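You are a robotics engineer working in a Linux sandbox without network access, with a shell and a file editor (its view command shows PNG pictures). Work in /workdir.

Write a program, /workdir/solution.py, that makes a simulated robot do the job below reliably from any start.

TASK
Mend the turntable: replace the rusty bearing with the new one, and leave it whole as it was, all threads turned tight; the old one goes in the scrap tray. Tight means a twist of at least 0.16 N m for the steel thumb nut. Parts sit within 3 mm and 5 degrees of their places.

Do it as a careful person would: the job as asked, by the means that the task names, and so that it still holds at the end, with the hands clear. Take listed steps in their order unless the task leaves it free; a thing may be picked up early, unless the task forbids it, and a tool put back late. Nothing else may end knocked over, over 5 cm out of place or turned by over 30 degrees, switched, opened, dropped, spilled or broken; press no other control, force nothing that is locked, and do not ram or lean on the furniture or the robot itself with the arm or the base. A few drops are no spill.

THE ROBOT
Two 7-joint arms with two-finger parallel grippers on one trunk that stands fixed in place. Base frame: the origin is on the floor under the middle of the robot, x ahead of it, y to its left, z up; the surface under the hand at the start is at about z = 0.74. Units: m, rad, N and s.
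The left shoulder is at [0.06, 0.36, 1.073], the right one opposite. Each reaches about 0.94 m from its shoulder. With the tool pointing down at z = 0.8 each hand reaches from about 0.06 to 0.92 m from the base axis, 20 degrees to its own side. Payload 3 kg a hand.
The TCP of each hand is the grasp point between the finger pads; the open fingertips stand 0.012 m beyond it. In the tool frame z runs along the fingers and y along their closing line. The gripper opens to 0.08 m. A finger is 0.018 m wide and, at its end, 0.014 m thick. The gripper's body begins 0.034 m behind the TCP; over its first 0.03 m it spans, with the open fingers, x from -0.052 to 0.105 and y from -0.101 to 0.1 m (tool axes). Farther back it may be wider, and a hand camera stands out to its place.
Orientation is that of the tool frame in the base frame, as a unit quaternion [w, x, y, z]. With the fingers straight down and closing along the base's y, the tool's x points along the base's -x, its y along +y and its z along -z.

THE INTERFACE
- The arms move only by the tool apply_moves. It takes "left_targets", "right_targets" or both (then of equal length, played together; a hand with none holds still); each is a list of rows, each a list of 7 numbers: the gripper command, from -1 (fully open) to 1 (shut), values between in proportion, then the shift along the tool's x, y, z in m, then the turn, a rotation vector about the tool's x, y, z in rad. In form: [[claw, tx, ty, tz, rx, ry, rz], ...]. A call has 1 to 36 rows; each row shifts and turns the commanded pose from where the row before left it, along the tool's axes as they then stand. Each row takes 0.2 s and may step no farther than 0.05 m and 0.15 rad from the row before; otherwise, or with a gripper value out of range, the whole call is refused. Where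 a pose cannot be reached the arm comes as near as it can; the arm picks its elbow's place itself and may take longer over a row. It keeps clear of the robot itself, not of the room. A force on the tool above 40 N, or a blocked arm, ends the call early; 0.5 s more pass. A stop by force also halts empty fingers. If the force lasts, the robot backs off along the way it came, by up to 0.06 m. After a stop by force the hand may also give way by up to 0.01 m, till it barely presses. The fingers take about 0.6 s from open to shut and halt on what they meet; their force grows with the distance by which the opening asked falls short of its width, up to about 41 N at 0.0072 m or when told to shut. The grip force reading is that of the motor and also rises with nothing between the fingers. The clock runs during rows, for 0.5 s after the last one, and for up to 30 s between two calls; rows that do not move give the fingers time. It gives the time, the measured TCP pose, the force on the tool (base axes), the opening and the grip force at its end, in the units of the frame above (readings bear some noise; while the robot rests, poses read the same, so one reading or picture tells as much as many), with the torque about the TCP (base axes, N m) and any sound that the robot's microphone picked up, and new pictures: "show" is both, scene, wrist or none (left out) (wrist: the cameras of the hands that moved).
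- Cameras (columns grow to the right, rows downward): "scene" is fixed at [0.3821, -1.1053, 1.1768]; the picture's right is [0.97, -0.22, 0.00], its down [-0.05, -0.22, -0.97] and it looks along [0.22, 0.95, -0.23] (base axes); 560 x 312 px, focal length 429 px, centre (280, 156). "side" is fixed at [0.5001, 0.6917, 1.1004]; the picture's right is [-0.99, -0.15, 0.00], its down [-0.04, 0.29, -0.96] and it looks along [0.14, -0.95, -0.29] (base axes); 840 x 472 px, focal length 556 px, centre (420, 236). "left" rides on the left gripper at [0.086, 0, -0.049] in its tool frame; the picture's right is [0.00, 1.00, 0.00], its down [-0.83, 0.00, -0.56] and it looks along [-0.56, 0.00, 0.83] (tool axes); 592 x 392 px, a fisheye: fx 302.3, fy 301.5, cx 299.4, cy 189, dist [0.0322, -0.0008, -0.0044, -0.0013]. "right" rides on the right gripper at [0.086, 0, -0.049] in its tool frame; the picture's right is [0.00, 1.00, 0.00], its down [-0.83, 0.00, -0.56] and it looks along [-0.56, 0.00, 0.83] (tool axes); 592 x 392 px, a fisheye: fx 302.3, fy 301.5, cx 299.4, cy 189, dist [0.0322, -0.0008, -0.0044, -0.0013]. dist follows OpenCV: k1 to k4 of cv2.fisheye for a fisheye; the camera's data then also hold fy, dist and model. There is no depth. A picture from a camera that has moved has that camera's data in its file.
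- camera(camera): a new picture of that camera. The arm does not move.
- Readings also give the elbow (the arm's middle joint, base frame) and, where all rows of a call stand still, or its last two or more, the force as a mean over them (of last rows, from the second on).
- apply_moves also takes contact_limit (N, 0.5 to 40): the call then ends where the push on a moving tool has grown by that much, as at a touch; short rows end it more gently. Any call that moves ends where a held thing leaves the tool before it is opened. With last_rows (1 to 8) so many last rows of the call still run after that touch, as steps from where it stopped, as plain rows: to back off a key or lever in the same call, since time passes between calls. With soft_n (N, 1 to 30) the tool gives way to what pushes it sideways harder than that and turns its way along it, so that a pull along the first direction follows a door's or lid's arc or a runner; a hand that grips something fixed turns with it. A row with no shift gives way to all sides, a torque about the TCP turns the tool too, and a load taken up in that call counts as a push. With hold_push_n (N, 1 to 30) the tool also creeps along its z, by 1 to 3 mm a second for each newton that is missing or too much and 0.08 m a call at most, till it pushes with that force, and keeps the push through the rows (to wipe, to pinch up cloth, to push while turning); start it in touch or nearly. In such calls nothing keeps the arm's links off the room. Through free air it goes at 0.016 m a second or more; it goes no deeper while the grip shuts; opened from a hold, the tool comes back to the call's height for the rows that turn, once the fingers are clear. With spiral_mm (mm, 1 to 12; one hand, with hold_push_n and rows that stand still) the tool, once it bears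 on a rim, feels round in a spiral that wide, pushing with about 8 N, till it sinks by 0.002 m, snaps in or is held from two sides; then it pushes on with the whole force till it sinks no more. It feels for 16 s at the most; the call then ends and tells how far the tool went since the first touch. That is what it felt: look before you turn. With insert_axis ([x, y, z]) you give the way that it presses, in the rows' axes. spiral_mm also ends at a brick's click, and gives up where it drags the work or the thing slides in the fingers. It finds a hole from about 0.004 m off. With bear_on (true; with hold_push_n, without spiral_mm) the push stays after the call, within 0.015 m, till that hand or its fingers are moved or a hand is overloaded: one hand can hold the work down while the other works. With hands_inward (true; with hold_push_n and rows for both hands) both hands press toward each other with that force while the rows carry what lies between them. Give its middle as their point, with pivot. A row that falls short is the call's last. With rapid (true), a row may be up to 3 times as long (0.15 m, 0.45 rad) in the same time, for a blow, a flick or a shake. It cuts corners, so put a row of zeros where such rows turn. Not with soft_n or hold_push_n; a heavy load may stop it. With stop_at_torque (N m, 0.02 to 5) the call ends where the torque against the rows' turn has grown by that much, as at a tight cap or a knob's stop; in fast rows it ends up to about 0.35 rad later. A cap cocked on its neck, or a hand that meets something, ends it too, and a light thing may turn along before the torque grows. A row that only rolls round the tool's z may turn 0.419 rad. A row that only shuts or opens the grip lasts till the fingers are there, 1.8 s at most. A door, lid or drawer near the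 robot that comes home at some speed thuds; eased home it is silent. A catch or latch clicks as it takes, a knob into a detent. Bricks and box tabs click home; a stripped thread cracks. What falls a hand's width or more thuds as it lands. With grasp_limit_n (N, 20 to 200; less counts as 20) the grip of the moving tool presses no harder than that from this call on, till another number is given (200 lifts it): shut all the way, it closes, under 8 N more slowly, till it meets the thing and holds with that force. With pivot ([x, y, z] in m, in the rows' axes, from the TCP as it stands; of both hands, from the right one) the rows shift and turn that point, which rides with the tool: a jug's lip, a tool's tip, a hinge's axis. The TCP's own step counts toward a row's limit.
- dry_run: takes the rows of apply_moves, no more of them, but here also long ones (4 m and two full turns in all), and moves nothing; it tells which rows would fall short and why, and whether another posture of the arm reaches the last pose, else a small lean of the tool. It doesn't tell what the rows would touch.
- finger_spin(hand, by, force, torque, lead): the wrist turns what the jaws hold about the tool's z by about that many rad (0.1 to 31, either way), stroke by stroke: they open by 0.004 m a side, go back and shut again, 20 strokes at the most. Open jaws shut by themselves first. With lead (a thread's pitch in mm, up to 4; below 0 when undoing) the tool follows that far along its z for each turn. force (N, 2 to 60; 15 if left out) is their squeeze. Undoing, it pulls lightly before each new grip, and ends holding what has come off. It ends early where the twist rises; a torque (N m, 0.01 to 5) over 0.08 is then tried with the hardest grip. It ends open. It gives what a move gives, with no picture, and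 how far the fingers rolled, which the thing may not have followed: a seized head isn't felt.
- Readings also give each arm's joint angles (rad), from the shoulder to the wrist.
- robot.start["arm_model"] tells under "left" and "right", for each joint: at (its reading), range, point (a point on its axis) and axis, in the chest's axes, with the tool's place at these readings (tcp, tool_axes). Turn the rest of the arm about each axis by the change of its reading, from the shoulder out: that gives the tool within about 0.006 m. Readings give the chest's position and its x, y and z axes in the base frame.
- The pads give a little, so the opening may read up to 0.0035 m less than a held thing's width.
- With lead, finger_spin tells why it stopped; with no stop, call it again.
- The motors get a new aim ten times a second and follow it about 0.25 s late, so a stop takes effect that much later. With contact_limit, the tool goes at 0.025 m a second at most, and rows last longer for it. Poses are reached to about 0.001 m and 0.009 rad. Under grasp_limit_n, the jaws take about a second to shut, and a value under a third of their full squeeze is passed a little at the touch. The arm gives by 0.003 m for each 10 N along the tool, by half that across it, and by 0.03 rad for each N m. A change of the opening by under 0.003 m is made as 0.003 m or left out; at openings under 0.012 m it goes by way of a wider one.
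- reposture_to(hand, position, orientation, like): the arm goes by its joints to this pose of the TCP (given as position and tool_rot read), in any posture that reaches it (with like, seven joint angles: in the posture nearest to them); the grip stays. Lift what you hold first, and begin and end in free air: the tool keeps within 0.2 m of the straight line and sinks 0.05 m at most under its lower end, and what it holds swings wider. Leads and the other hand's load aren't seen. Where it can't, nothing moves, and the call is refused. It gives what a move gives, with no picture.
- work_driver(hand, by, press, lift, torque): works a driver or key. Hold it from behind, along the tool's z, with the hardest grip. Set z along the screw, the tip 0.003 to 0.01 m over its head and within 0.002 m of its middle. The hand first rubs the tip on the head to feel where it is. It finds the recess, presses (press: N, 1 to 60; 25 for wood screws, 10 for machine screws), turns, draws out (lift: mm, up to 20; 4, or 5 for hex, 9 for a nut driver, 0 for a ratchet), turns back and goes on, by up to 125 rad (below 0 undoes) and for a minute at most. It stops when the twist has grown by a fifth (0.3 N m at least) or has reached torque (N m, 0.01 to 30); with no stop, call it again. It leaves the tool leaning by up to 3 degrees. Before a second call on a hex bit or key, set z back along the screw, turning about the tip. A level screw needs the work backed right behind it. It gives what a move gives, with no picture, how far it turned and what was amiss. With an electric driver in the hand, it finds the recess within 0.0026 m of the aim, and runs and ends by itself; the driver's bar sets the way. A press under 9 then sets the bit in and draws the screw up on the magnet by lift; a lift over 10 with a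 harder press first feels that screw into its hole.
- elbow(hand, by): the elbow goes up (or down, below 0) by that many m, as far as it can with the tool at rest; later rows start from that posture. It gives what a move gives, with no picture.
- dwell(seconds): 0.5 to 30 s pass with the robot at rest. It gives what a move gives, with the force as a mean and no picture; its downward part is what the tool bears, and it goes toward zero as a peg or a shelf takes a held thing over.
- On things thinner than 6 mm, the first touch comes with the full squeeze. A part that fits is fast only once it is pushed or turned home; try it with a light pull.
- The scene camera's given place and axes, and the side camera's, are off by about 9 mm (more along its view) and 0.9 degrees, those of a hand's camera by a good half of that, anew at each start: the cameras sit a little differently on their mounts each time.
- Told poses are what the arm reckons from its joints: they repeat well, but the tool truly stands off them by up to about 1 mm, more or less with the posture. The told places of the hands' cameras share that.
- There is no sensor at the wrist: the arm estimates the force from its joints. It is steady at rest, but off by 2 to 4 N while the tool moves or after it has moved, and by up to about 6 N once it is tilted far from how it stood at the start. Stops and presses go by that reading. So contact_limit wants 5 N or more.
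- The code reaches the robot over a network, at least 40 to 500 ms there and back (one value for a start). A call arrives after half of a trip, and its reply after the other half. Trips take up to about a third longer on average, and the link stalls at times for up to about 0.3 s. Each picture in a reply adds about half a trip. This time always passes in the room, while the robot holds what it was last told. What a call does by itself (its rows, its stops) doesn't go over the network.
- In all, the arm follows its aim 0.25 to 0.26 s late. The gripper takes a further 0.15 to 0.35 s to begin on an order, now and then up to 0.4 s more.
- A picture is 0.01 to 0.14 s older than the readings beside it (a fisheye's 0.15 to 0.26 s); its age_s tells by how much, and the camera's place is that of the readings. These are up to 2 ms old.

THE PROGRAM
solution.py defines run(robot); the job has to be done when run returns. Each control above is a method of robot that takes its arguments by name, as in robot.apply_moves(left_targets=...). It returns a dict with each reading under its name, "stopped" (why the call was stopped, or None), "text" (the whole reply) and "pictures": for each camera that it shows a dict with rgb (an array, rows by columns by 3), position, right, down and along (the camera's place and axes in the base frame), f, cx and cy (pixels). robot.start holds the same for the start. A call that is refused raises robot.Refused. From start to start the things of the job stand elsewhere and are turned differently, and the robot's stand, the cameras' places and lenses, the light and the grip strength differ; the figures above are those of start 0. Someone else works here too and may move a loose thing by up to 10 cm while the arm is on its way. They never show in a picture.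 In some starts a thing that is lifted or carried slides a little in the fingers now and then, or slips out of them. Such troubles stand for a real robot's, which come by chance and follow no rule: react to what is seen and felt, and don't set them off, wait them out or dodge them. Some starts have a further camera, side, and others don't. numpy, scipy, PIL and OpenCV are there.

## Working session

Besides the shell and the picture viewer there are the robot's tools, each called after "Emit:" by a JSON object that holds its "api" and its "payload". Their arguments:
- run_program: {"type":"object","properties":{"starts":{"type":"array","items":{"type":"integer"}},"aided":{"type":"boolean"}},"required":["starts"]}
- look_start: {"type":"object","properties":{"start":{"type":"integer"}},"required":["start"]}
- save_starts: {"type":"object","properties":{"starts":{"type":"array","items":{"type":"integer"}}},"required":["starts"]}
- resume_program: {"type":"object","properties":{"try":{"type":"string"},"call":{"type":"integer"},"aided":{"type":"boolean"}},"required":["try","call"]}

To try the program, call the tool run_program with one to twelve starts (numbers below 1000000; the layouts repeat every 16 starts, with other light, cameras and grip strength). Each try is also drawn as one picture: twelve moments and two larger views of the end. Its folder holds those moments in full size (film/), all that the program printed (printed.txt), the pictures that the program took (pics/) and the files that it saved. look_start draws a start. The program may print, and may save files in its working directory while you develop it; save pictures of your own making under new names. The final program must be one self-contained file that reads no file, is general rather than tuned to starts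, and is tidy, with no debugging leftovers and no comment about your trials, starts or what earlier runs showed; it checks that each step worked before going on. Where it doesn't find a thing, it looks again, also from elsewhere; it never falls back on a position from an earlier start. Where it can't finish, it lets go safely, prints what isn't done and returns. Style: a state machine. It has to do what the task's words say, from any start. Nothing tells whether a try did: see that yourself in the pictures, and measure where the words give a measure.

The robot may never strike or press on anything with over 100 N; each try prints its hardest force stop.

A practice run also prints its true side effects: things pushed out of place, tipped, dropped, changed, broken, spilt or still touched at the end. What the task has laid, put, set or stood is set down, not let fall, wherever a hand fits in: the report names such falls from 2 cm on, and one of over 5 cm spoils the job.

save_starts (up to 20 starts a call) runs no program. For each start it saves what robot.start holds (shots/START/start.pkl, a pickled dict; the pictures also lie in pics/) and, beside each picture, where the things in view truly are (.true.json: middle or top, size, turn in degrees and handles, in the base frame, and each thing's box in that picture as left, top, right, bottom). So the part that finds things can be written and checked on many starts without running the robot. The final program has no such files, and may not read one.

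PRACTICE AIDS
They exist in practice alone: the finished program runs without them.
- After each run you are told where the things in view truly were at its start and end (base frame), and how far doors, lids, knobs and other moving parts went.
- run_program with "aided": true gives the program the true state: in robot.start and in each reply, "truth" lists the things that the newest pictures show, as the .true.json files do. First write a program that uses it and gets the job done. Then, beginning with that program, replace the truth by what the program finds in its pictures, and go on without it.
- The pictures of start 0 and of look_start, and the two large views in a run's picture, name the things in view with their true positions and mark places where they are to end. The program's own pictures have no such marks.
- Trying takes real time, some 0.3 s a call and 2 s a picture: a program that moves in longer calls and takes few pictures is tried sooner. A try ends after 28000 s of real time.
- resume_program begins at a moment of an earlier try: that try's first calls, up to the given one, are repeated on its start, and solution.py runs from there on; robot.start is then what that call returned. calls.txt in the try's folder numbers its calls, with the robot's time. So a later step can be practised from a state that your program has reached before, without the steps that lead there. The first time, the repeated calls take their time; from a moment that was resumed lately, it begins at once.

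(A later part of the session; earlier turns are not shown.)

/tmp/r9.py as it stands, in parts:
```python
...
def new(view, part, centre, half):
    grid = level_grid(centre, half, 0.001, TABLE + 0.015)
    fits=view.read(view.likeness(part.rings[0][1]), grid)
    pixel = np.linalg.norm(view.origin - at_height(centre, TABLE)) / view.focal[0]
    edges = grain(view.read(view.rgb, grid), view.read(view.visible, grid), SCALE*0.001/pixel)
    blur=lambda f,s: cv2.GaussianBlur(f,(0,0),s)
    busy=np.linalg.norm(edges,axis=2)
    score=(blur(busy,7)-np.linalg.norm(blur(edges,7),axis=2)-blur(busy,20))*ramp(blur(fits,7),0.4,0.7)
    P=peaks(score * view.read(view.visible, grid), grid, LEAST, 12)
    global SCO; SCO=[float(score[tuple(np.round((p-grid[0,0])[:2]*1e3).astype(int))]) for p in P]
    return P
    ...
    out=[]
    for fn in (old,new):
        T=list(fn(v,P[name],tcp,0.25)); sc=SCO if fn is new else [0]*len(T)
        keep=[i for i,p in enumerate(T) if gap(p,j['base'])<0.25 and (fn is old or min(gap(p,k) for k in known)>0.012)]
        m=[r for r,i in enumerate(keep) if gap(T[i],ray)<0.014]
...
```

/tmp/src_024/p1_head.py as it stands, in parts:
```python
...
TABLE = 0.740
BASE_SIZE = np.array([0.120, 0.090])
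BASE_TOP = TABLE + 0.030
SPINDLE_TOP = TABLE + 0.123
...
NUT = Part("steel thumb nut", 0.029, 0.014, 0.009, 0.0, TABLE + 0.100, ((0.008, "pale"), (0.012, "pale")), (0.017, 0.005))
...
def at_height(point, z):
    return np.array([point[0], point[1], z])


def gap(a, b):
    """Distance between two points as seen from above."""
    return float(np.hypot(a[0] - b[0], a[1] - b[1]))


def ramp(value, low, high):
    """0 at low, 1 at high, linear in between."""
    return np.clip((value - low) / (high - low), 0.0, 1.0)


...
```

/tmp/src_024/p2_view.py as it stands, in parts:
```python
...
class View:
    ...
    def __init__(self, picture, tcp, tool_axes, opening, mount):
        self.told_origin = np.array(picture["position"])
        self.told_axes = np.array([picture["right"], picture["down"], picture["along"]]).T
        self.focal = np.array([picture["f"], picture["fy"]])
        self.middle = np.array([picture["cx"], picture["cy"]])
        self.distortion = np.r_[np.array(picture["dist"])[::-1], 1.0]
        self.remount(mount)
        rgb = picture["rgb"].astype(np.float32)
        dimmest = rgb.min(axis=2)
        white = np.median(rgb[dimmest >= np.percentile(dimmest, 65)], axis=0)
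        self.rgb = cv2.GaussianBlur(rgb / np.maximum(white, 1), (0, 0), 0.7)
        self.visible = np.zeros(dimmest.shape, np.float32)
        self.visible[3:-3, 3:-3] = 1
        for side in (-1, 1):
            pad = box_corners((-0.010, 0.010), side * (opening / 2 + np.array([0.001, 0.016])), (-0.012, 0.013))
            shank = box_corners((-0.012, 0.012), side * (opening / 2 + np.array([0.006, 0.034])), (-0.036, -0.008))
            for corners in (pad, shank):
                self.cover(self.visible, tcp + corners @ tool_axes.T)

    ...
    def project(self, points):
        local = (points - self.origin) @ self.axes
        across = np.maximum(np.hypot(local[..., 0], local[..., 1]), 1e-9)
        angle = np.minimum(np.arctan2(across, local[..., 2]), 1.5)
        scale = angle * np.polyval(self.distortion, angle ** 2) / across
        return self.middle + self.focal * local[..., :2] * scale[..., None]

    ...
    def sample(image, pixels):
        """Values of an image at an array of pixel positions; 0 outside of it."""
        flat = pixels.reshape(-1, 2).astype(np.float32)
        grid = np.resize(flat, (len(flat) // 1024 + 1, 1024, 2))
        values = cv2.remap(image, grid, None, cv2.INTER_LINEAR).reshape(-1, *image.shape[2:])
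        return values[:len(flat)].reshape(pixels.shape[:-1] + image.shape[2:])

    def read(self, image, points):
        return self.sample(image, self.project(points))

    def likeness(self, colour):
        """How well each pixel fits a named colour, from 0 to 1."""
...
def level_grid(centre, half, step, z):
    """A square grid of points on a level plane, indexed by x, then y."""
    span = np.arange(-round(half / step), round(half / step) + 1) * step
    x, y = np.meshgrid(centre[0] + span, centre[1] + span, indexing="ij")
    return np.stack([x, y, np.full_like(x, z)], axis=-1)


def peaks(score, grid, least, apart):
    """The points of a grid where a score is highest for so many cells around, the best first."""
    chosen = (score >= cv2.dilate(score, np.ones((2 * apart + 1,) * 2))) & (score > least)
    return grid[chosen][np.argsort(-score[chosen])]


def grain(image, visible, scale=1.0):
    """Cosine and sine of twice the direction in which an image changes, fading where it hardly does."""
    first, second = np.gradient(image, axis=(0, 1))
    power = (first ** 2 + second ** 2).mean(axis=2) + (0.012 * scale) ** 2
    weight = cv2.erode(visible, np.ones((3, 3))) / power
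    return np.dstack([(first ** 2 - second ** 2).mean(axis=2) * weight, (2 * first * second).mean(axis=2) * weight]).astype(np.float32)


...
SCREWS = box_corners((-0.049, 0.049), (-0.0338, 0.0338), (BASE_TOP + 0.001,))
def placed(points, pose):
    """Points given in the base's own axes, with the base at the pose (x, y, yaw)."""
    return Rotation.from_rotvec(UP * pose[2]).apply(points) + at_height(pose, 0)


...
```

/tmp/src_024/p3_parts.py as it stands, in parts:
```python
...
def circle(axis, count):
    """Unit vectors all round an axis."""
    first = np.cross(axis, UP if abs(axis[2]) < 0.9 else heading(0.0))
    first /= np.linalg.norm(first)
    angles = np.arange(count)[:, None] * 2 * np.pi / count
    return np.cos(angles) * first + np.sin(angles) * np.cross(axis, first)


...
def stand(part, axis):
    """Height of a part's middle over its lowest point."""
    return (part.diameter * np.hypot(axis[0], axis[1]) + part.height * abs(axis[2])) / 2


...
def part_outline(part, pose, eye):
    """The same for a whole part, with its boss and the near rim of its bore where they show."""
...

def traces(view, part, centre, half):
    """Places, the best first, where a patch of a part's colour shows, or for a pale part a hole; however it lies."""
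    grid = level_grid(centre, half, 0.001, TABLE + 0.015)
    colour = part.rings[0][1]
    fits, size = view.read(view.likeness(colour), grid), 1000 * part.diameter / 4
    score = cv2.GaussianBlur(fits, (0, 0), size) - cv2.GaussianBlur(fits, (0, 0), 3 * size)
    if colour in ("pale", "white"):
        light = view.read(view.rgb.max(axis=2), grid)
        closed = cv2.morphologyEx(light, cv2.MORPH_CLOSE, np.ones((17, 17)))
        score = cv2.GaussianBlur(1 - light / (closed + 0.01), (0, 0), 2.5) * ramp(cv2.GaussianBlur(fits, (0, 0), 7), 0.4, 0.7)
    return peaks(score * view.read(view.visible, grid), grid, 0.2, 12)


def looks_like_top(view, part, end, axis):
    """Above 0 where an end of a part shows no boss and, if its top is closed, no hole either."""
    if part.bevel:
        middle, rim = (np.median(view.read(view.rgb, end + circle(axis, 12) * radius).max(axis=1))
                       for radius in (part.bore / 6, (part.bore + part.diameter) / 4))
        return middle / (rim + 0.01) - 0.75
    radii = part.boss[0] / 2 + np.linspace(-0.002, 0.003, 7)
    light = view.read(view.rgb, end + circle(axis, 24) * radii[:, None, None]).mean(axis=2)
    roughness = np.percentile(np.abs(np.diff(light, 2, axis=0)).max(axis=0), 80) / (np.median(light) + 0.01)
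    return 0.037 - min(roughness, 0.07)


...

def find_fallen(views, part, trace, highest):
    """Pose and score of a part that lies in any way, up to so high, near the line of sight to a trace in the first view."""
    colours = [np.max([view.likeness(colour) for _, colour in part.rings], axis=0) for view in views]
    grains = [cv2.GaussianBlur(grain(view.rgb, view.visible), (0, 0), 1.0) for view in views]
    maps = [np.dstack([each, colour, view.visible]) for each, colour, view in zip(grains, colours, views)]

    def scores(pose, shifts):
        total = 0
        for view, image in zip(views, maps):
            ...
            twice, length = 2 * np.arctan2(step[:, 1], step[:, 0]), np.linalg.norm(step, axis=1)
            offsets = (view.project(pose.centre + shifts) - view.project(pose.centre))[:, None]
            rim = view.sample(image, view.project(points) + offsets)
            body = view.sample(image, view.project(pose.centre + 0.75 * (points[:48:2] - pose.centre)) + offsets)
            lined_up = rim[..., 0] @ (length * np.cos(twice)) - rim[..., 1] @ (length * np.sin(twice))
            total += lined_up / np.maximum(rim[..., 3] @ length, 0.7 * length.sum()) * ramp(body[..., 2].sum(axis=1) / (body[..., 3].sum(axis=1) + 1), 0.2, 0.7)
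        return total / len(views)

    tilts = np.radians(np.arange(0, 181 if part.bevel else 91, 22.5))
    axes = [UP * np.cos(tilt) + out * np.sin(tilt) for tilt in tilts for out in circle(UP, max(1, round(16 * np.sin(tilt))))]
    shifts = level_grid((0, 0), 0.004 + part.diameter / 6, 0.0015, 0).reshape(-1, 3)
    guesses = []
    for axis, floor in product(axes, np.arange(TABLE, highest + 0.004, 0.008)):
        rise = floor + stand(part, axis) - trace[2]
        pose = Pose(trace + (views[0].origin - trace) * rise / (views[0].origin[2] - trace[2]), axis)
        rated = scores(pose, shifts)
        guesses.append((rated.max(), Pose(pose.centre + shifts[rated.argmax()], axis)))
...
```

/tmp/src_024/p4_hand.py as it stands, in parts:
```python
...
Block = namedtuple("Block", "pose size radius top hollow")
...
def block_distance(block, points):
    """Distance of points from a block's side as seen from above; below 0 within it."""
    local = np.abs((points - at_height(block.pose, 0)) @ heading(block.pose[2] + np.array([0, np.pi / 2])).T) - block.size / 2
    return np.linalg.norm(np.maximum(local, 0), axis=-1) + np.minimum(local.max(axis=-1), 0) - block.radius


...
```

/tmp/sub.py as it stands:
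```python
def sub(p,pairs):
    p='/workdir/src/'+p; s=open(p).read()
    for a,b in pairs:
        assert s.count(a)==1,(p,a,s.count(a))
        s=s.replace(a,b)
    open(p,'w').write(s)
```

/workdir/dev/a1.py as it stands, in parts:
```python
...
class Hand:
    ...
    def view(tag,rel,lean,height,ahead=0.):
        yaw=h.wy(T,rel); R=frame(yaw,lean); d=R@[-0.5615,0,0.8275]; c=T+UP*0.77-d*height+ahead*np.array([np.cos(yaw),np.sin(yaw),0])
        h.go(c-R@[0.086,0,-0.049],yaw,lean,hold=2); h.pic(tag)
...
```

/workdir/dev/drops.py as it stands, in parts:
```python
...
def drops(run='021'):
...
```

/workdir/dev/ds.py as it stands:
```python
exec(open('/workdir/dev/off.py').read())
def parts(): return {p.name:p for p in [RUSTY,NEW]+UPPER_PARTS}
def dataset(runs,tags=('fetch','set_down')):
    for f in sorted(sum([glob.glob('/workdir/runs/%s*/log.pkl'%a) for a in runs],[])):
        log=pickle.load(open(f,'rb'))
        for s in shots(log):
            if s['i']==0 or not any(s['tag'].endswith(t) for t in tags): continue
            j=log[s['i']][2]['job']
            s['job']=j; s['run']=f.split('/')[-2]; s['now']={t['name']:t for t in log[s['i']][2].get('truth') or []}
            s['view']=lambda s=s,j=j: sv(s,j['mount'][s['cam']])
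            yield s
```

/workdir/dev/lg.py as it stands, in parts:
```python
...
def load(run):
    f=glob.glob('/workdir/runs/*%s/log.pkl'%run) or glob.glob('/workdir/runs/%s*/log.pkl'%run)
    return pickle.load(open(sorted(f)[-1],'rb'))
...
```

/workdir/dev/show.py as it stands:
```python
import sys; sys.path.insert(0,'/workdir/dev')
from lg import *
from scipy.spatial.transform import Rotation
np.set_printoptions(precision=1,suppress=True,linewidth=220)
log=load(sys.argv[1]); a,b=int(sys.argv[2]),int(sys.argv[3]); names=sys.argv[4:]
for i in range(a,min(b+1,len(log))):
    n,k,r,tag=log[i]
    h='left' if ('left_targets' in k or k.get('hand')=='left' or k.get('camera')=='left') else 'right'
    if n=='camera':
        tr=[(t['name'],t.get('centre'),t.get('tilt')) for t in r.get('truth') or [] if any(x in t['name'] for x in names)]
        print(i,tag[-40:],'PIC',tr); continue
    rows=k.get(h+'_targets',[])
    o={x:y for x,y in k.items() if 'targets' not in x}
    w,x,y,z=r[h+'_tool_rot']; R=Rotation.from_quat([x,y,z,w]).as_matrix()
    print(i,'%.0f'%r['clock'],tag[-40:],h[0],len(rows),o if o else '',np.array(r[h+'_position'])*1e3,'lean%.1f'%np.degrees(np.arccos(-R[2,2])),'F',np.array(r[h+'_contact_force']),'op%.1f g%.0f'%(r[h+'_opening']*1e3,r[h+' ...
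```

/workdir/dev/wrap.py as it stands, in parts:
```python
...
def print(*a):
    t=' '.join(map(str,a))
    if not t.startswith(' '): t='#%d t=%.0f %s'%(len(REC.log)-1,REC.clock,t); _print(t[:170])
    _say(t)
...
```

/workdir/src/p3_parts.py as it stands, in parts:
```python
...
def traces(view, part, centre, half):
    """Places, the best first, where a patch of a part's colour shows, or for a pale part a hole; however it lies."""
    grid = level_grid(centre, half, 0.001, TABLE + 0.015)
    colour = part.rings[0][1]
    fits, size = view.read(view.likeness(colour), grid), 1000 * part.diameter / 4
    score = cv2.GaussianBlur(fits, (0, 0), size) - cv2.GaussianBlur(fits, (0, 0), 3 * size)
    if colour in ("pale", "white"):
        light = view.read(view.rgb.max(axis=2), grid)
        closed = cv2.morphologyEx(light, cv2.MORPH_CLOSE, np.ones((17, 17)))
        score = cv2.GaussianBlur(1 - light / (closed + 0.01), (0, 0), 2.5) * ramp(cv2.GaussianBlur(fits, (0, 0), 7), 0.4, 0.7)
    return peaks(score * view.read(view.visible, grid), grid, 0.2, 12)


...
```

```bash
cd /workdir && python3 - <<'EOF'
s=open('/tmp/r9.py').read()
s=s.replace("    P=peaks(score","""    light = view.read(view.rgb.max(axis=2), grid)
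    closed = cv2.morphologyEx(light, cv2.MORPH_CLOSE, np.ones((17, 17)))
    score = float(sys.argv[3])*score + blur(1 - light / (closed + 0.01), 2.5) * ramp(blur(fits, 7), 0.4, 0.7)
    P=peaks(score""")
s=s.replace("for fn in (old,new):","for fn,flt in ((new,0),(new,1)):").replace("(fn is old or","(not flt or")
open('/tmp/r9b.py','w').write(s)
EOF
python3 /tmp/r9b.py 2 0.25 1 | cut -c1-110
```

```text
022_start1 107 umb nut tilt 180 z 0.779 h 0.97 0/5 0.85 off 1 | -/0
022_start1 128 umb nut tilt 179 z 0.747 h 0.97 0/8 0.82 off 0 | 0/4 0.82 off 0
022_start1 149 umb nut tilt 180 z 0.747 h 0.97 0/10 0.84 off 1 | 0/5 0.84 off 1
022_start2 96 umb nut tilt 180 z 0.747 h 0.97 0/7 0.74 off 2 | 0/2 0.74 off 2
022_start4 103 umb nut tilt 180 z 0.747 h 0.97 0/6 0.79 off 0 | 0/1 0.79 off 0
022_start5 133 umb nut tilt 0 z 0.747 h 0.97 0/8 0.71 off 0 | 0/5 0.71 off 0
023_start1 104 umb nut tilt 0 z 0.747 h 0.97 0/7 0.69 off 1 | 0/4 0.69 off 1
023_start7 94 umb nut tilt 180 z 0.747 h 0.97 0/8 0.80 off 3 | 0/4 0.80 off 3
023_start7 108 umb nut tilt 180 z 0.747 h 0.97 0/8 0.81 off 3 | 0/4 0.81 off 3
023_start8 301 platter tilt 180 z 0.746 h 0.97 0/5 0.79 off 5 | 0/2 0.79 off 5
023_start8 321 platter tilt 180 z 0.746 h 1.08 0/6 0.81 off 2 | 0/1 0.81 off 2
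023_start9 97 umb nut tilt 0 z 0.747 h 0.97 0/8 0.76 off 1 | 0/3 0.76 off 1
024_start1 97 umb nut tilt 180 z 0.747 h 0.97 0/6 0.79 off 0 | 0/1 0.79 off 0
024_start1 116 umb nut tilt 90 z 0.755 h 0.97 1/8 0.52 off 7 | 0/4 0.52 off 7
024_start1 142 umb nut tilt 90 z 0.755 h 1.08 2/7 0.52 off 4 | 0/1 0.52 off 4
024_start1 156 umb nut tilt 90 z 0.755 h 1.08 1/6 0.51 off 5 | 0/1 0.51 off 5
024_start1 170 umb nut tilt 90 z 0.755 h 1.08 0/6 0.53 off 5 | 0/1 0.53 off 5
024_start1 192 umb nut tilt 90 z 0.755 h 1.08 1/6 0.55 off 5 | 0/1 0.55 off 5
024_start11 94 umb nut tilt 180 z 0.747 h 0.97 0/7 0.74 off 1 | 0/3 0.74 off 1
024_start11 113 umb nut tilt 90 z 0.755 h 0.97 0/6 0.64 off 7 | 0/2 0.64 off 7
024_start11 139 umb nut tilt 90 z 0.755 h 1.08 1/6 0.58 off 8 | 0/1 0.58 off 8
024_start11 153 umb nut tilt 90 z 0.755 h 1.08 2/7 0.59 off 7 | 0/1 0.59 off 7
024_start11 187 umb nut tilt 90 z 0.755 h 1.08 4/7 0.43 off 9 | 0/1 0.43 off 9
024_start11 208 umb nut tilt 90 z 0.755 h 1.08 3/7 0.47 off 6 | 0/1 0.47 off 6
024_start11 225 umb nut tilt 90 z 0.755 h 0.97 6/9 0.36 off 9 | 0/1 0.36 off 9
024_start12 94 umb nut tilt 0 z 0.779 h 0.97 0/7 0.80 off 3 | -/0
024_start12 113 umb nut tilt 0 z 0.747 h 0.97 1/5 0.71 off 2 | 0/1 0.71 off 2
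024_start13 99 umb nut tilt 0 z 0.747 h 0.97 0/8 0.70 off 2 | 0/4 0.70 off 2
024_start14 129 umb nut tilt 0 z 0.747 h 0.97 0/5 0.77 off 2 | 0/1 0.77 off 2
024_start7 94 umb nut tilt 90 z 0.755 h 0.97 1/8 0.54 off 11 | 0/2 0.54 off 11
024_start7 131 umb nut tilt 90 z 0.755 h 0.97 2/5 0.50 off 4 | 0/2 0.50 off 4
024_start7 157 umb nut tilt 90 z 0.755 h 1.08 0/9 0.61 off 10 | 0/2 0.61 off 10
024_start7 171 umb nut tilt 90 z 0.755 h 1.08 1/6 0.55 off 6 | 0/2 0.55 off 6
024_start7 200 umb nut tilt 90 z 0.755 h 1.08 3/7 0.47 off 7 | 0/1 0.47 off 7
024_start7 208 umb nut tilt 90 z 0.755 h 1.08 0/5 0.62 off 7 | 0/2 0.62 off 7
021_start0 97 umb nut tilt 0 z 0.747 h 1.08 1/8 0.58 off 0 | 0/2 0.58 off 0
021_start1 100 umb nut tilt 0 z 0.747 h 1.08 0/6 0.57 off 1 | 0/1 0.57 off 1
021_start9 100 umb nut tilt 0 z 0.747 h 1.08 0/6 0.72 off 2 | 0/3 0.72 off 2
021_start4 97 umb nut tilt 62 z 0.754 h 1.08 2/8 0.50 off 10 | 0/2 0.50 off 10
021_start2 97 umb nut tilt 180 z 0.747 h 1.08 0/6 0.83 off 4 | 0/1 0.83 off 4
021_start7 97 umb nut tilt 180 z 0.747 h 1.08 0/7 0.57 off 2 | 0/2 0.57 off 2
021_start4 133 platter tilt 19 z 0.755 h 1.08 0/3 0.67 off 3 | 0/2 0.67 off 3
021_start0 133 platter tilt 123 z 0.767 h 1.08 -/5 | -/2
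021_start1 136 platter tilt 180 z 0.746 h 1.08 0/5 0.72 off 1 | 0/4 0.72 off 1
021_start2 133 platter tilt 180 z 0.746 h 1.08 1/5 0.75 off 3 | 0/4 0.75 off 3
021_start3 121 platter tilt 180 z 0.746 h 1.08 0/3 0.75 off 2 | 0/2 0.75 off 2
021_start5 136 platter tilt 180 z 0.746 h 1.08 0/4 0.73 off 1 | 0/2 0.73 off 1
021_start7 131 platter tilt 180 z 0.746 h 1.08 0/6 0.67 off 3 | 0/3 0.67 off 3
021_start8 127 platter tilt 180 z 0.778 h 1.08 0/4 0.94 off 2 | 0/2 0.94 off 2
021_start9 136 platter tilt 180 z 0.746 h 1.08 1/4 0.50 off 1 | 0/2 0.50 off 1
```

```bash
cd /workdir && cat /tmp/sub.py && python3 - <<'EOF'
exec(open('/tmp/sub.py').read())
sub('p2_view.py',[
("""def grain(image, visible, scale=1.0):""","""def blur(image, width):
    return cv2.GaussianBlur(image, (0, 0), width)


def grain(image, visible, scale=1.0):"""),
("self.rgb = cv2.GaussianBlur(rgb / np.maximum(white, 1), (0, 0), 0.7)","self.rgb = blur(rgb / np.maximum(white, 1), 0.7)"),
])
s=open('src/p3_parts.py').read()
a=s.index("def traces("); b=s.index("def looks_like_top")
s=s[:a]+'''def traces(view, part, centre, half):
    """Places, the best first, where a part may lie in any way: a patch of its colour or, if it is pale, a hole or a knot of edges."""
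    grid = level_grid(centre, half, 0.001, TABLE + 0.015)
    colour, visible = part.rings[0][1], view.read(view.visible, grid)
    fits, size = view.read(view.likeness(colour), grid), 1000 * part.diameter / 4
    if colour not in ("pale", "white"):
        return peaks((blur(fits, size) - blur(fits, 3 * size)) * visible, grid, 0.2, 12)
    rgb = view.read(view.rgb, grid)
    edges = grain(rgb, visible, 0.002 * view.focal[0] / np.linalg.norm(view.origin - at_height(centre, TABLE)))
    busy, light = np.linalg.norm(edges, axis=2), rgb.max(axis=2)
    knot = blur(busy, 7) - np.linalg.norm(blur(edges, 7), axis=2) - blur(busy, 20)
    hole = blur(1 - light / (cv2.morphologyEx(light, cv2.MORPH_CLOSE, np.ones((17, 17))) + 0.01), 2.5)
    return peaks((knot + hole) * ramp(blur(fits, 7), 0.4, 0.7) * visible, grid, 0.3, 12)


'''+s[b:]
a=s.index("def find_fallen("); b=s.index("    tilts = np.radians")
s=s[:a]+'''def grain_lines(part, pose, eye):
    """Points and directions of the lines that a part shows: its outline and, on bare steel, the streaks along its side."""
    points, along, _ = part_outline(part, pose, eye)
    out = circle(pose.axis, 72)
    out = out[(out @ (eye - pose.centre) > np.linalg.norm(eye - pose.centre) / 2) & (part.rings[0][1] == "pale")]
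    return np.vstack([points, pose.centre + out * part.diameter / 2 + pose.axis * part.boss[1] / 2]), np.vstack([along, np.tile(pose.axis, (len(out), 1))])


def stands_free(part, pose):
    """Whether a part rests on an end or on its side, on the table or on the base, without leaning on anything."""
    foot = pose.centre[2] - stand(part, pose.axis)
    return min(abs(foot - TABLE - 0.001), abs(foot - BASE_TOP)) < 0.0045 and not 0.25 < abs(pose.axis[2]) < 0.97


def find_fallen(views, part, trace, highest):
    """Pose and score of a part that lies in any way, up to so high, near the line of sight to a trace in the first view."""
    colours = [np.max([view.likeness(colour) for _, colour in part.rings], axis=0) for view in views]
    grains = [blur(grain(view.rgb - blur(view.rgb, 3), view.visible, 0.7), 1.0) for view in views]
    maps = [np.dstack([each, colour, view.visible]) for each, colour, view in zip(grains, colours, views)]

    def scores(pose, shifts):
        total = 0
        for view, image in zip(views, maps):
            points, along = grain_lines(part, pose, view.origin)
            step = view.project(points + 1e-4 * along) - view.project(points)
            twice, length = 2 * np.arctan2(step[:, 1], step[:, 0]), np.linalg.norm(step, axis=1)
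            offsets = (view.project(pose.centre + shifts) - view.project(pose.centre))[:, None]
            rim = view.sample(image, view.project(points) + offsets)
            body = view.sample(image, view.project(pose.centre + 0.75 * (points[:48:2] - pose.centre)) + offsets)
            lined_up = np.maximum(rim[..., 0] * np.cos(twice) - rim[..., 1] * np.sin(twice), 0) @ length
            coloured = ramp(body[..., 2].sum(axis=1) / (body[..., 3].sum(axis=1) + 1), 0.2, 0.7)
            total += coloured * lined_up / np.maximum(rim[..., 3] @ length, 0.7 * length.sum())
        return total / len(views) - 0.1 * (not stands_free(part, pose))

'''+s[b:]
open('src/p3_parts.py','w').write(s)
EOF
cat > /tmp/e1.py <<'EOF'
exec(open('/workdir/dev/rim.py').read())
P=parts(); D=pickle.load(open('/tmp/sights.pkl','rb'))
cases=[(d['run'],d['i'],d['name'],d['there'],d['truth'],d['shots'],d['job'],d['point']) for d in D]
cases+=[(d['run'],d['i'],d['name'],True,d['truth'],d['shots'][2:],d['job'],np.array(d['truth']['centre'])) for d in pickle.load(open('/tmp/drops.pkl','rb'))]
half=int(sys.argv[1])
for run,i,name,there,t,sh,j,point in cases[half::2]:
    part=P[name]; V=[sv(g,j['mount'][g['cam']]) for g in sh][::-1]; c=np.array(t['centre']); v=V[0]
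    if not there and 'nut' in name and i%3: continue
    marks=v.project(np.vstack([placed(SCREWS,j['base']),at_height(j['base'],SPINDLE_TOP)]))
    T=sorted(traces(v,part,point,0.05),key=lambda p:np.linalg.norm(marks-v.project(p),axis=1).min()<15)[:3] or [point]
    fits=[find_fallen(V,part,p,0.772 if c[2]<0.8 else 0.828) for p in T]
    def valid(p): return max(block_distance(Block(j['base'],BASE_SIZE,0,BASE_TOP,False),p.centre),p.centre[2]-BASE_TOP)>0.003 and gap(p.centre,j['base'])>0.012
    fits=[f for f in fits if valid(f[0])]
    if not fits: print(run,i,name[-7:],there,'none valid'); continue
    pose,sc=max(fits,key=lambda f:f[1])
    tilt=np.degrees(np.arccos(np.clip(pose.axis[2],-1,1))); tt=t['tilt']
    if not part.bevel and not part.boss[1]: tilt=min(tilt,180-tilt); tt=min(tt,180-tt)
    ok=np.linalg.norm(pose.centre-c)<0.005 and abs(tilt-tt)<13
    print(run,i,name[-7:],there,'sc %.2f'%sc,((pose.centre-c)*1e3).round(1),'tilt %d/%d'%(tilt,tt),'OK' if ok else '<<<<',flush=True)
EOF
(python3 /tmp/e1.py 0 > /tmp/o1 2>&1 &  python3 /tmp/e1.py 1 > /tmp/o2 2>&1; wait); cat /tmp/o1 /tmp/o2 | grep -v OK | sort -k4,4 -k3,3; cat /tmp/o1 /tmp/o2 | grep OK | sort -k6,6n | cut -c1-90| head -20;  cat /tmp/o1 /tmp/o2 | grep -c OK
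```

```text
def sub(p,pairs):
    p='/workdir/src/'+p; s=open(p).read()
    for a,b in pairs:
        assert s.count(a)==1,(p,a,s.count(a))
        s=s.replace(a,b)
    open(p,'w').write(s)
023_start1 152  sleeve False sc 0.59 [-172.2 -369.6  752. ] tilt 39/0 <<<<
023_start1 161  sleeve False sc 0.59 [-172.5 -369.8  752.1] tilt 47/0 <<<<
023_start1 172  sleeve False sc 0.59 [-172.  -369.7  753.2] tilt 48/0 <<<<
023_start1 181  sleeve False sc 0.57 [-172.3 -369.4  752.8] tilt 42/0 <<<<
023_start1 190  sleeve False sc 0.55 [-172.2 -370.   752.1] tilt 50/0 <<<<
023_start1 199  sleeve False sc 0.61 [-172.1 -369.9  753.2] tilt 49/0 <<<<
023_start1 208  sleeve False sc 0.56 [-172.5 -370.   751.2] tilt 45/0 <<<<
023_start1 217  sleeve False sc 0.58 [-172.2 -369.7  753.1] tilt 40/0 <<<<
023_start9 194 bearing False sc 0.39 [  86.1 -561.6   39.4] tilt 83/0 <<<<
023_start8 303 platter False sc 0.22 [ 151.8 -150.7   21.5] tilt 87/0 <<<<
023_start8 309 platter False sc 0.23 [ 88.  -54.5  24.1] tilt 85/0 <<<<
023_start8 315 platter False sc 0.24 [123.  -97.6  31. ] tilt 89/0 <<<<
021_start6 151  sleeve True sc 0.36 [ 2.7 -1.  -2.4] tilt 86/12 <<<<
022_start0 37 ust cap False sc 0.46 [267.5 112.2   5.7] tilt 89/180 <<<<
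022_start0 43 ust cap False sc 0.46 [267.2 112.6   5.3] tilt 89/180 <<<<
022_start0 49 ust cap False sc 0.36 [195.7  92.3   1.5] tilt 97/180 <<<<
024_start14 424 ust cap False sc 0.42 [ 326.3 -750.7  739.5] tilt 90/180 <<<<
024_start14 430 ust cap False sc 0.41 [ 326.6 -748.6  745.4] tilt 85/180 <<<<
024_start14 436 ust cap False sc 0.37 [ 257.7 -734.8  739.2] tilt 92/180 <<<<
024_start14 442 ust cap False sc 0.40 [ 238.2 -808.8  747.1] tilt 62/180 <<<<
024_start14 450 ust cap False sc 0.38 [ 254.7 -732.2  742.3] tilt 95/180 <<<<
024_start14 458 ust cap False sc 0.11 [ 379.5 -937.3  769.3] tilt 77/180 <<<<
024_start14 464 ust cap False sc 0.43 [ 309.9 -823.6  747. ] tilt 85/180 <<<<
024_start14 472 ust cap False sc 0.15 [ 377.  -955.6  748.4] tilt 88/180 <<<<
021_start4 97 umb nut True sc 0.30 [-25.2  16.1  -2.8] tilt 107/62 <<<<
023_start7 96 umb nut False sc 0.30 [-169.1 -119.2   10.6] tilt 104/180 <<<<
024_start1 144 umb nut False none valid
024_start1 150 umb nut False none valid
024_start11 141 umb nut False none valid
024_start11 147 umb nut False sc 0.24 [-153.  229.   28.] tilt 87/90 <<<<
024_start11 189 umb nut False sc 0.30 [ 21.6 -68.   -4.9] tilt 85/90 <<<<
024_start11 195 umb nut False sc 0.31 [ 19.3 -68.1  -2.3] tilt 91/90 <<<<
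024_start11 210 umb nut False none valid
024_start11 266 umb nut True sc 0.33 [6.2 0.3 2.2] tilt 86/90 <<<<
024_start11 315 umb nut False none valid
024_start11 321 umb nut False none valid
024_start11 327 umb nut False sc 0.20 [228.3 137.6  -2.9] tilt 87/90 <<<<
024_start11 336 umb nut False none valid
024_start11 342 umb nut False sc 0.21 [227.4 138.   -6.7] tilt 87/90 <<<<
024_start11 351 umb nut False none valid
024_start11 357 umb nut False sc 0.20 [226.2 138.9   0.6] tilt 93/90 <<<<
024_start11 366 umb nut False none valid
024_start11 372 umb nut False sc 0.14 [225.6 139.6   0.9] tilt 85/90 <<<<
024_start11 381 umb nut False none valid
024_start11 387 umb nut False none valid
024_start11 393 umb nut False sc 0.19 [237.2 131.8  -5.8] tilt 85/90 <<<<
024_start7 102 umb nut False none valid
024_start7 114 umb nut False sc 0.30 [ 181.7 -176.2   -0.2] tilt 99/90 <<<<
024_start7 159 umb nut False none valid
024_start7 165 umb nut False none valid
024_start7 210 umb nut False sc 0.19 [ 231.9 -322.1   30.7] tilt 98/90 <<<<
024_start7 96 umb nut False none valid
021_start0 169 ex disc True sc 0.35 [-0.2 -0.7  1.9] tilt 27/25 OK
021_start0 30 ust cap True sc 0.68 [-0.5 -0.4  2.2] tilt 133/135 OK
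021_start0 97 umb nut True sc 0.62 [-0.2 -1.2  1.7] tilt 0/0 OK
021_start1 100 umb nut True sc 0.59 [0.  0.5 2.6] tilt 3/0 OK
021_start1 172 ex disc True sc 0.45 [-0.3  0.2  1.9] tilt 2/0 OK
021_start1 33 ust cap True sc 0.72 [-0.6  0.5  2.4] tilt 0/0 OK
021_start2 169 ex disc True sc 0.50 [-1.1 -1.2  2. ] tilt 1/0 OK
021_start2 30 ust cap True sc 0.73 [-1.1 -0.6  2.4] tilt 131/135 OK
021_start2 97 umb nut True sc 0.57 [-1.2 -1.1  2.9] tilt 176/180 OK
021_start3 157 ex disc True sc 0.43 [1.4 1.1 0.8] tilt 2/0 OK
021_start4 169 ex disc True sc 0.47 [-0.4 -0.   1.7] tilt 2/0 OK
021_start4 30 ust cap True sc 0.74 [ 0.  -0.2  1.4] tilt 90/88 OK
021_start5 172 ex disc True sc 0.49 [-0.1  1.   1.3] tilt 1/0 OK
021_start5 33 ust cap True sc 0.83 [-1.   1.1  2. ] tilt 179/180 OK
021_start6 169 ex disc True sc 0.47 [-0.1  0.3  2.3] tilt 59/58 OK
021_start6 30 ust cap True sc 0.82 [0.2 0.7 1.5] tilt 2/0 OK
021_start7 167 ex disc True sc 0.42 [-0.5  1.5  1.3] tilt 26/25 OK
021_start7 30 ust cap True sc 0.78 [0.5 1.6 1.4] tilt 88/90 OK
021_start7 97 umb nut True sc 0.56 [-0.3  0.7  2.4] tilt 178/180 OK
021_start8 163 ex disc True sc 0.41 [0.5 0.7 1.6] tilt 89/90 OK
104
```

```bash
cd /workdir && python3 - <<'EOF'
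exec(open('/tmp/sub.py').read())
sub('p3_parts.py',[
('''    """Pose and score of a part that lies in any way, up to so high, near the line of sight to a trace in the first view."""
''','''    """Pose and score of a part that lies in any way, up to so high, near the line of sight to a trace in the first view.

    Bare steel hardly stands out from the mat: for it, soft shadows are filtered out and poses that need no prop are favoured.
    """
    steel = part is NUT
'''),
("grain(view.rgb - blur(view.rgb, 3), view.visible, 0.7), 1.0)","grain(view.rgb - steel * blur(view.rgb, 3), view.visible, 0.7 if steel else 1.0), 1.0)"),
("np.sin(twice), 0) @ length","np.sin(twice), 0 if steel else -1) @ length"),
("- 0.1 * (not stands_free(part, pose))","+ 0.1 * (steel and stands_free(part, pose))"),
('& (part.rings[0][1] == "pale")]','& (part is NUT)]'),
])
EOF
(python3 /tmp/e1.py 0 > /tmp/o1 2>&1 &  python3 /tmp/e1.py 1 > /tmp/o2 2>&1; wait); cat /tmp/o1 /tmp/o2 | grep -v OK | grep -v "none valid" | sort -k4,4 -k3,3; cat /tmp/o1 /tmp/o2 | grep OK | sed 's/.*\(.......\) True sc \([0-9.]*\)/\2 \1/' | sort -n | cut -c1-90| head -14;  cat /tmp/o1 /tmp/o2 | grep -c OK
```

```text
023_start1 152  sleeve False sc 0.66 [-172.1 -369.7  752.9] tilt 48/0 <<<<
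023_start1 161  sleeve False sc 0.67 [-172.5 -369.9  751.1] tilt 56/0 <<<<
023_start1 172  sleeve False sc 0.66 [-172.  -369.7  753.2] tilt 48/0 <<<<
023_start1 181  sleeve False sc 0.65 [-172.3 -369.4  752.8] tilt 42/0 <<<<
023_start1 190  sleeve False sc 0.62 [-172.2 -370.   752.1] tilt 50/0 <<<<
023_start1 199  sleeve False sc 0.68 [-172.1 -369.9  753.2] tilt 49/0 <<<<
023_start1 208  sleeve False sc 0.64 [-172.3 -370.   751.9] tilt 53/0 <<<<
023_start1 217  sleeve False sc 0.65 [-172.6 -369.7  752.8] tilt 45/0 <<<<
023_start9 194 bearing False sc 0.39 [  88.4 -564.    35. ] tilt 84/0 <<<<
023_start8 303 platter False sc 0.35 [ 146.  -149.6   30.3] tilt 69/0 <<<<
023_start8 309 platter False sc 0.21 [ 80.2 -72.9  38.8] tilt 85/0 <<<<
023_start8 315 platter False sc 0.35 [ 116.6 -113.2   44.5] tilt 69/0 <<<<
021_start6 151  sleeve True sc 0.47 [ 1.6 -0.9  0.1] tilt 81/12 <<<<
022_start0 37 ust cap False sc 0.31 [268.3 109.7  10.2] tilt 69/180 <<<<
022_start0 43 ust cap False sc 0.33 [266.  108.   -5.7] tilt 86/180 <<<<
022_start0 49 ust cap False sc 0.30 [197.2  89.5   6.7] tilt 77/180 <<<<
024_start14 424 ust cap False sc 0.29 [ 325.6 -750.3  752.5] tilt 58/180 <<<<
024_start14 430 ust cap False sc 0.29 [ 311.5 -825.6  745.4] tilt 35/180 <<<<
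024_start14 436 ust cap False sc 0.29 [ 256.1 -735.5  750.5] tilt 64/180 <<<<
024_start14 442 ust cap False sc 0.31 [ 238.4 -806.8  746.2] tilt 89/180 <<<<
024_start14 450 ust cap False sc 0.31 [ 238.1 -808.7  746.3] tilt 53/180 <<<<
024_start14 458 ust cap False sc 0.12 [ 382.8 -936.4  775.7] tilt 48/180 <<<<
024_start14 464 ust cap False sc 0.30 [ 311.7 -826.   745.4] tilt 43/180 <<<<
024_start14 472 ust cap False sc 0.18 [ 377.  -955.6  748.4] tilt 88/180 <<<<
021_start4 97 umb nut True sc 0.40 [-25.2  16.1  -2.8] tilt 107/62 <<<<
023_start7 96 umb nut False sc 0.40 [-169.1 -119.2   10.6] tilt 104/180 <<<<
024_start11 147 umb nut False sc 0.34 [-153.  229.   28.] tilt 87/90 <<<<
024_start11 189 umb nut False sc 0.40 [ 21.6 -68.   -4.9] tilt 85/90 <<<<
024_start11 195 umb nut False sc 0.41 [ 19.3 -68.1  -2.3] tilt 91/90 <<<<
024_start11 266 umb nut True sc 0.43 [6.2 0.3 2.2] tilt 86/90 <<<<
024_start11 327 umb nut False sc 0.30 [228.3 137.6  -2.9] tilt 87/90 <<<<
024_start11 342 umb nut False sc 0.31 [227.4 138.   -6.7] tilt 87/90 <<<<
024_start11 357 umb nut False sc 0.30 [226.2 138.9   0.6] tilt 93/90 <<<<
024_start11 372 umb nut False sc 0.24 [225.6 139.6   0.9] tilt 85/90 <<<<
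024_start11 393 umb nut False sc 0.29 [237.2 131.8  -5.8] tilt 85/90 <<<<
024_start7 114 umb nut False sc 0.40 [ 181.7 -176.2   -0.2] tilt 99/90 <<<<
024_start7 210 umb nut False sc 0.29 [ 231.9 -322.1   30.7] tilt 98/90 <<<<
0.42 umb nut [-0.8  0.8  2.3] tilt 87/90 OK
0.44 umb nut [-0.5 -0.8  2.1] tilt 90/90 OK
0.50 umb nut [0.8 0.8 1.4] tilt 87/90 OK
0.51 ex disc [0.5 0.7 1.6] tilt 89/90 OK
0.51 umb nut [ 0.4 -0.2  2.9] tilt 93/90 OK
0.51 umb nut [0.4 0.7 1.3] tilt 88/90 OK
0.56  sleeve [ 0.  -0.2  2.3] tilt 87/90 OK
0.57 ex disc [-0.2 -0.6  2. ] tilt 27/25 OK
0.57 ex disc [1.4 1.1 0.8] tilt 2/0 OK
0.60 umb nut [-0.2  0.8  2.1] tilt 2/0 OK
0.61 ex disc [-0.3  0.2  1.9] tilt 2/0 OK
0.63 umb nut [-0.2  0.1  2.3] tilt 177/180 OK
0.64 umb nut [-1.4 -0.6  2.9] tilt 177/180 OK
0.64 umb nut [-2.2  0.1  2.8] tilt 176/179 OK
104
```

```bash
cd /workdir && python3 dev/show.py 024_start12 208 235 "new bearing" tray | cut -c1-250; python3 - <<'EOF'
exec(open('/workdir/dev/drops.py').read())
log=load('024_start12')
print(log[215][2]['job']['trays'], log[215][2]['job']['loose']['new bearing'])
for t in log[215][2].get('truth') or log[214][2].get('truth') or log[213][2].get('truth'):
    if 'tray' in t['name']: print(t)
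EOF
python3 dev/lg.py 024_start12 1 2 212 213 214 215 216 217 218 219
```

```text
208 h/sight_fallen/sight_fallen/look_down_on PIC [('new bearing', [0.682, 0.128, 0.75], 0), ('scrap tray', [0.661, -0.146, 0.748], 0), ('spares tray', [0.698, 0.157, 0.748], 0)]
209 371 allen/look_down_on/travel/move/play/play l 7  [683.3 130.2 892. ] lean45.2 F [-0.6  0.   2.3] op79.9 g0 
210 h/sight_fallen/sight_fallen/look_down_on PIC [('new bearing', [0.682, 0.128, 0.75], 0), ('spares tray', [0.698, 0.157, 0.748], 0), ('scrap tray', [0.661, -0.146, 0.748], 0)]
211 375 fetch/travel/move/play/play l 7  [683.  129.1 922.4] lean0.3 F [ 0.1  1.2 -0.8] op43.9 g0 
212 377 fetch/travel/move/play/play l 9  [683.4 131.2 921.8] lean0.2 F [-0.4  0.3  0.1] op43.9 g0 
213 380 fetch/travel/move/play/play l 9  [682.6 128.9 892. ] lean45.0 F [ 1.8  3.9 -0.8] op43.9 g0 
214 fetch PIC [('new bearing', [0.682, 0.128, 0.75], 0), ('spares tray', [0.698, 0.157, 0.748], 0), ('scrap tray', [0.661, -0.146, 0.748], 0)]
215 382 fetch/move/play/play l 6  [683.1 129.4 798.6] lean45.0 F [ 0.5  3.6 -0.7] op43.9 g0 
216 fetch PIC [('new bearing', [0.682, 0.128, 0.75], 0), ('spares tray', [0.698, 0.157, 0.748], 0), ('scrap tray', [0.661, -0.146, 0.748], 0)]
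217 383 fetch/move/play/play l 1  [683.1 130.1 783.8] lean45.0 F [1.1 3.9 0.4] op43.9 g0 
218 385 n/ease_to/feel_to/lift_to/move/play/play l 5 {'contact_limit': 8} [682.6 129.7 771.2] lean45.0 F [1.8 4.2 2. ] op43.9 g0 stopped in row 5 (left hand): the force on the tool changed by as much as was asked; the c
219 386 /close_on/ease_to/lift_to/move/play/play l 1  [682.5 129.9 772.9] lean45.0 F [ 1.1  4.6 -0.4] op43.9 g0 
220 387 n/ease_to/feel_to/lift_to/move/play/play l 2 {'contact_limit': 8} [682.4 130.  771.1] lean45.0 F [1.2 5.4 0.3] op43.9 g0 stopped in row 2 (left hand): the force on the tool changed by as much as was asked; the c
221 388 regroup/back_off/grip/play/play l 1  [682.4 130.  771.1] lean45.0 F [1.2 5.4 0.6] op43.9 g0 
222 393 f/ease_to/feel_to/lift_to/move/play/play l 25 {'contact_limit': 15} [682.3 130.3 891. ] lean44.9 F [ 3.   3.7 -0.5] op43.9 g0 
223 395 _base/look_down_on/travel/move/play/play l 7  [682.4 130.6 921.6] lean0.1 F [0.1 0.5 0.2] op43.9 g0 
224 398 _base/look_down_on/travel/move/play/play l 9  [682.7 130.1 921.5] lean0.5 F [ 0.  -1.   0.6] op43.9 g0 
225 400 _base/look_down_on/travel/move/play/play l 10  [ 669.9  -14.  1079.9] lean44.9 F [1.3 2.7 1.6] op43.9 g0 
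226 regroup/find_base/look_down_on PIC [('new bearing', [0.682, 0.128, 0.75], 0), ('scrap tray', [0.661, -0.146, 0.748], 0), ('spares tray', [0.698, 0.157, 0.748], 0)]
227 404 fetch/travel/move/play/play l 10  [683.  129.9 891.6] lean45.1 F [1.6 2.6 1.7] op43.9 g0 
228 fetch PIC [('new bearing', [0.682, 0.128, 0.75], 0), ('spares tray', [0.698, 0.157, 0.748], 0), ('scrap tray', [0.661, -0.146, 0.748], 0)]
229 407 fetch/move/play/play l 6  [682.3 129.2 797.9] lean45.1 F [1.6 2.5 2.9] op43.9 g0 
230 fetch PIC [('new bearing', [0.682, 0.128, 0.75], 0), ('spares tray', [0.698, 0.157, 0.748], 0), ('scrap tray', [0.661, -0.146, 0.748], 0)]
231 408 fetch/move/play/play l 1  [681.9 128.  783.2] lean45.3 F [1.6 3.  2.7] op43.9 g0 
232 410 n/ease_to/feel_to/lift_to/move/play/play l 5 {'contact_limit': 8} [682.7 128.4 770.9] lean45.1 F [1.5 1.2 2.8] op43.9 g0 stopped in row 5 (left hand): the force on the tool changed by as much as was asked; the c
233 410 /close_on/ease_to/lift_to/move/play/play l 1  [682.2 128.7 773.3] lean45.1 F [2.1 0.8 0.2] op43.9 g0 
234 411 n/ease_to/feel_to/lift_to/move/play/play l 3 {'contact_limit': 8} [681.8 128.5 771.1] lean45.1 F [1.6 2.1 2.4] op43.9 g0 stopped in row 3 (left hand): the force on the tool changed by as much as was asked; the c
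235 412 regroup/back_off/grip/play/play l 1  [681.8 128.5 771.1] lean45.1 F [1.3 2.1 2.3] op43.9 g0 
{'green': array([0.7 , 0.16, 0.35]), 'red': array([ 0.66, -0.15,  1.13])} (array([0.68, 0.13, 0.75]), array([0., 0., 1.]))
{'name': 'spares tray', 'centre': [0.698, 0.157, 0.748], 'size': [0.095, 0.095, 0.016], 'yaw': -71.0, 'tilt': 0, 'foot_top_z': [0.74, 0.756]}
{'name': 'scrap tray', 'centre': [0.661, -0.146, 0.748], 'size': [0.095, 0.095, 0.016], 'yaw': -116.0, 'tilt': 0, 'foot_top_z': [0.74, 0.756]}
```

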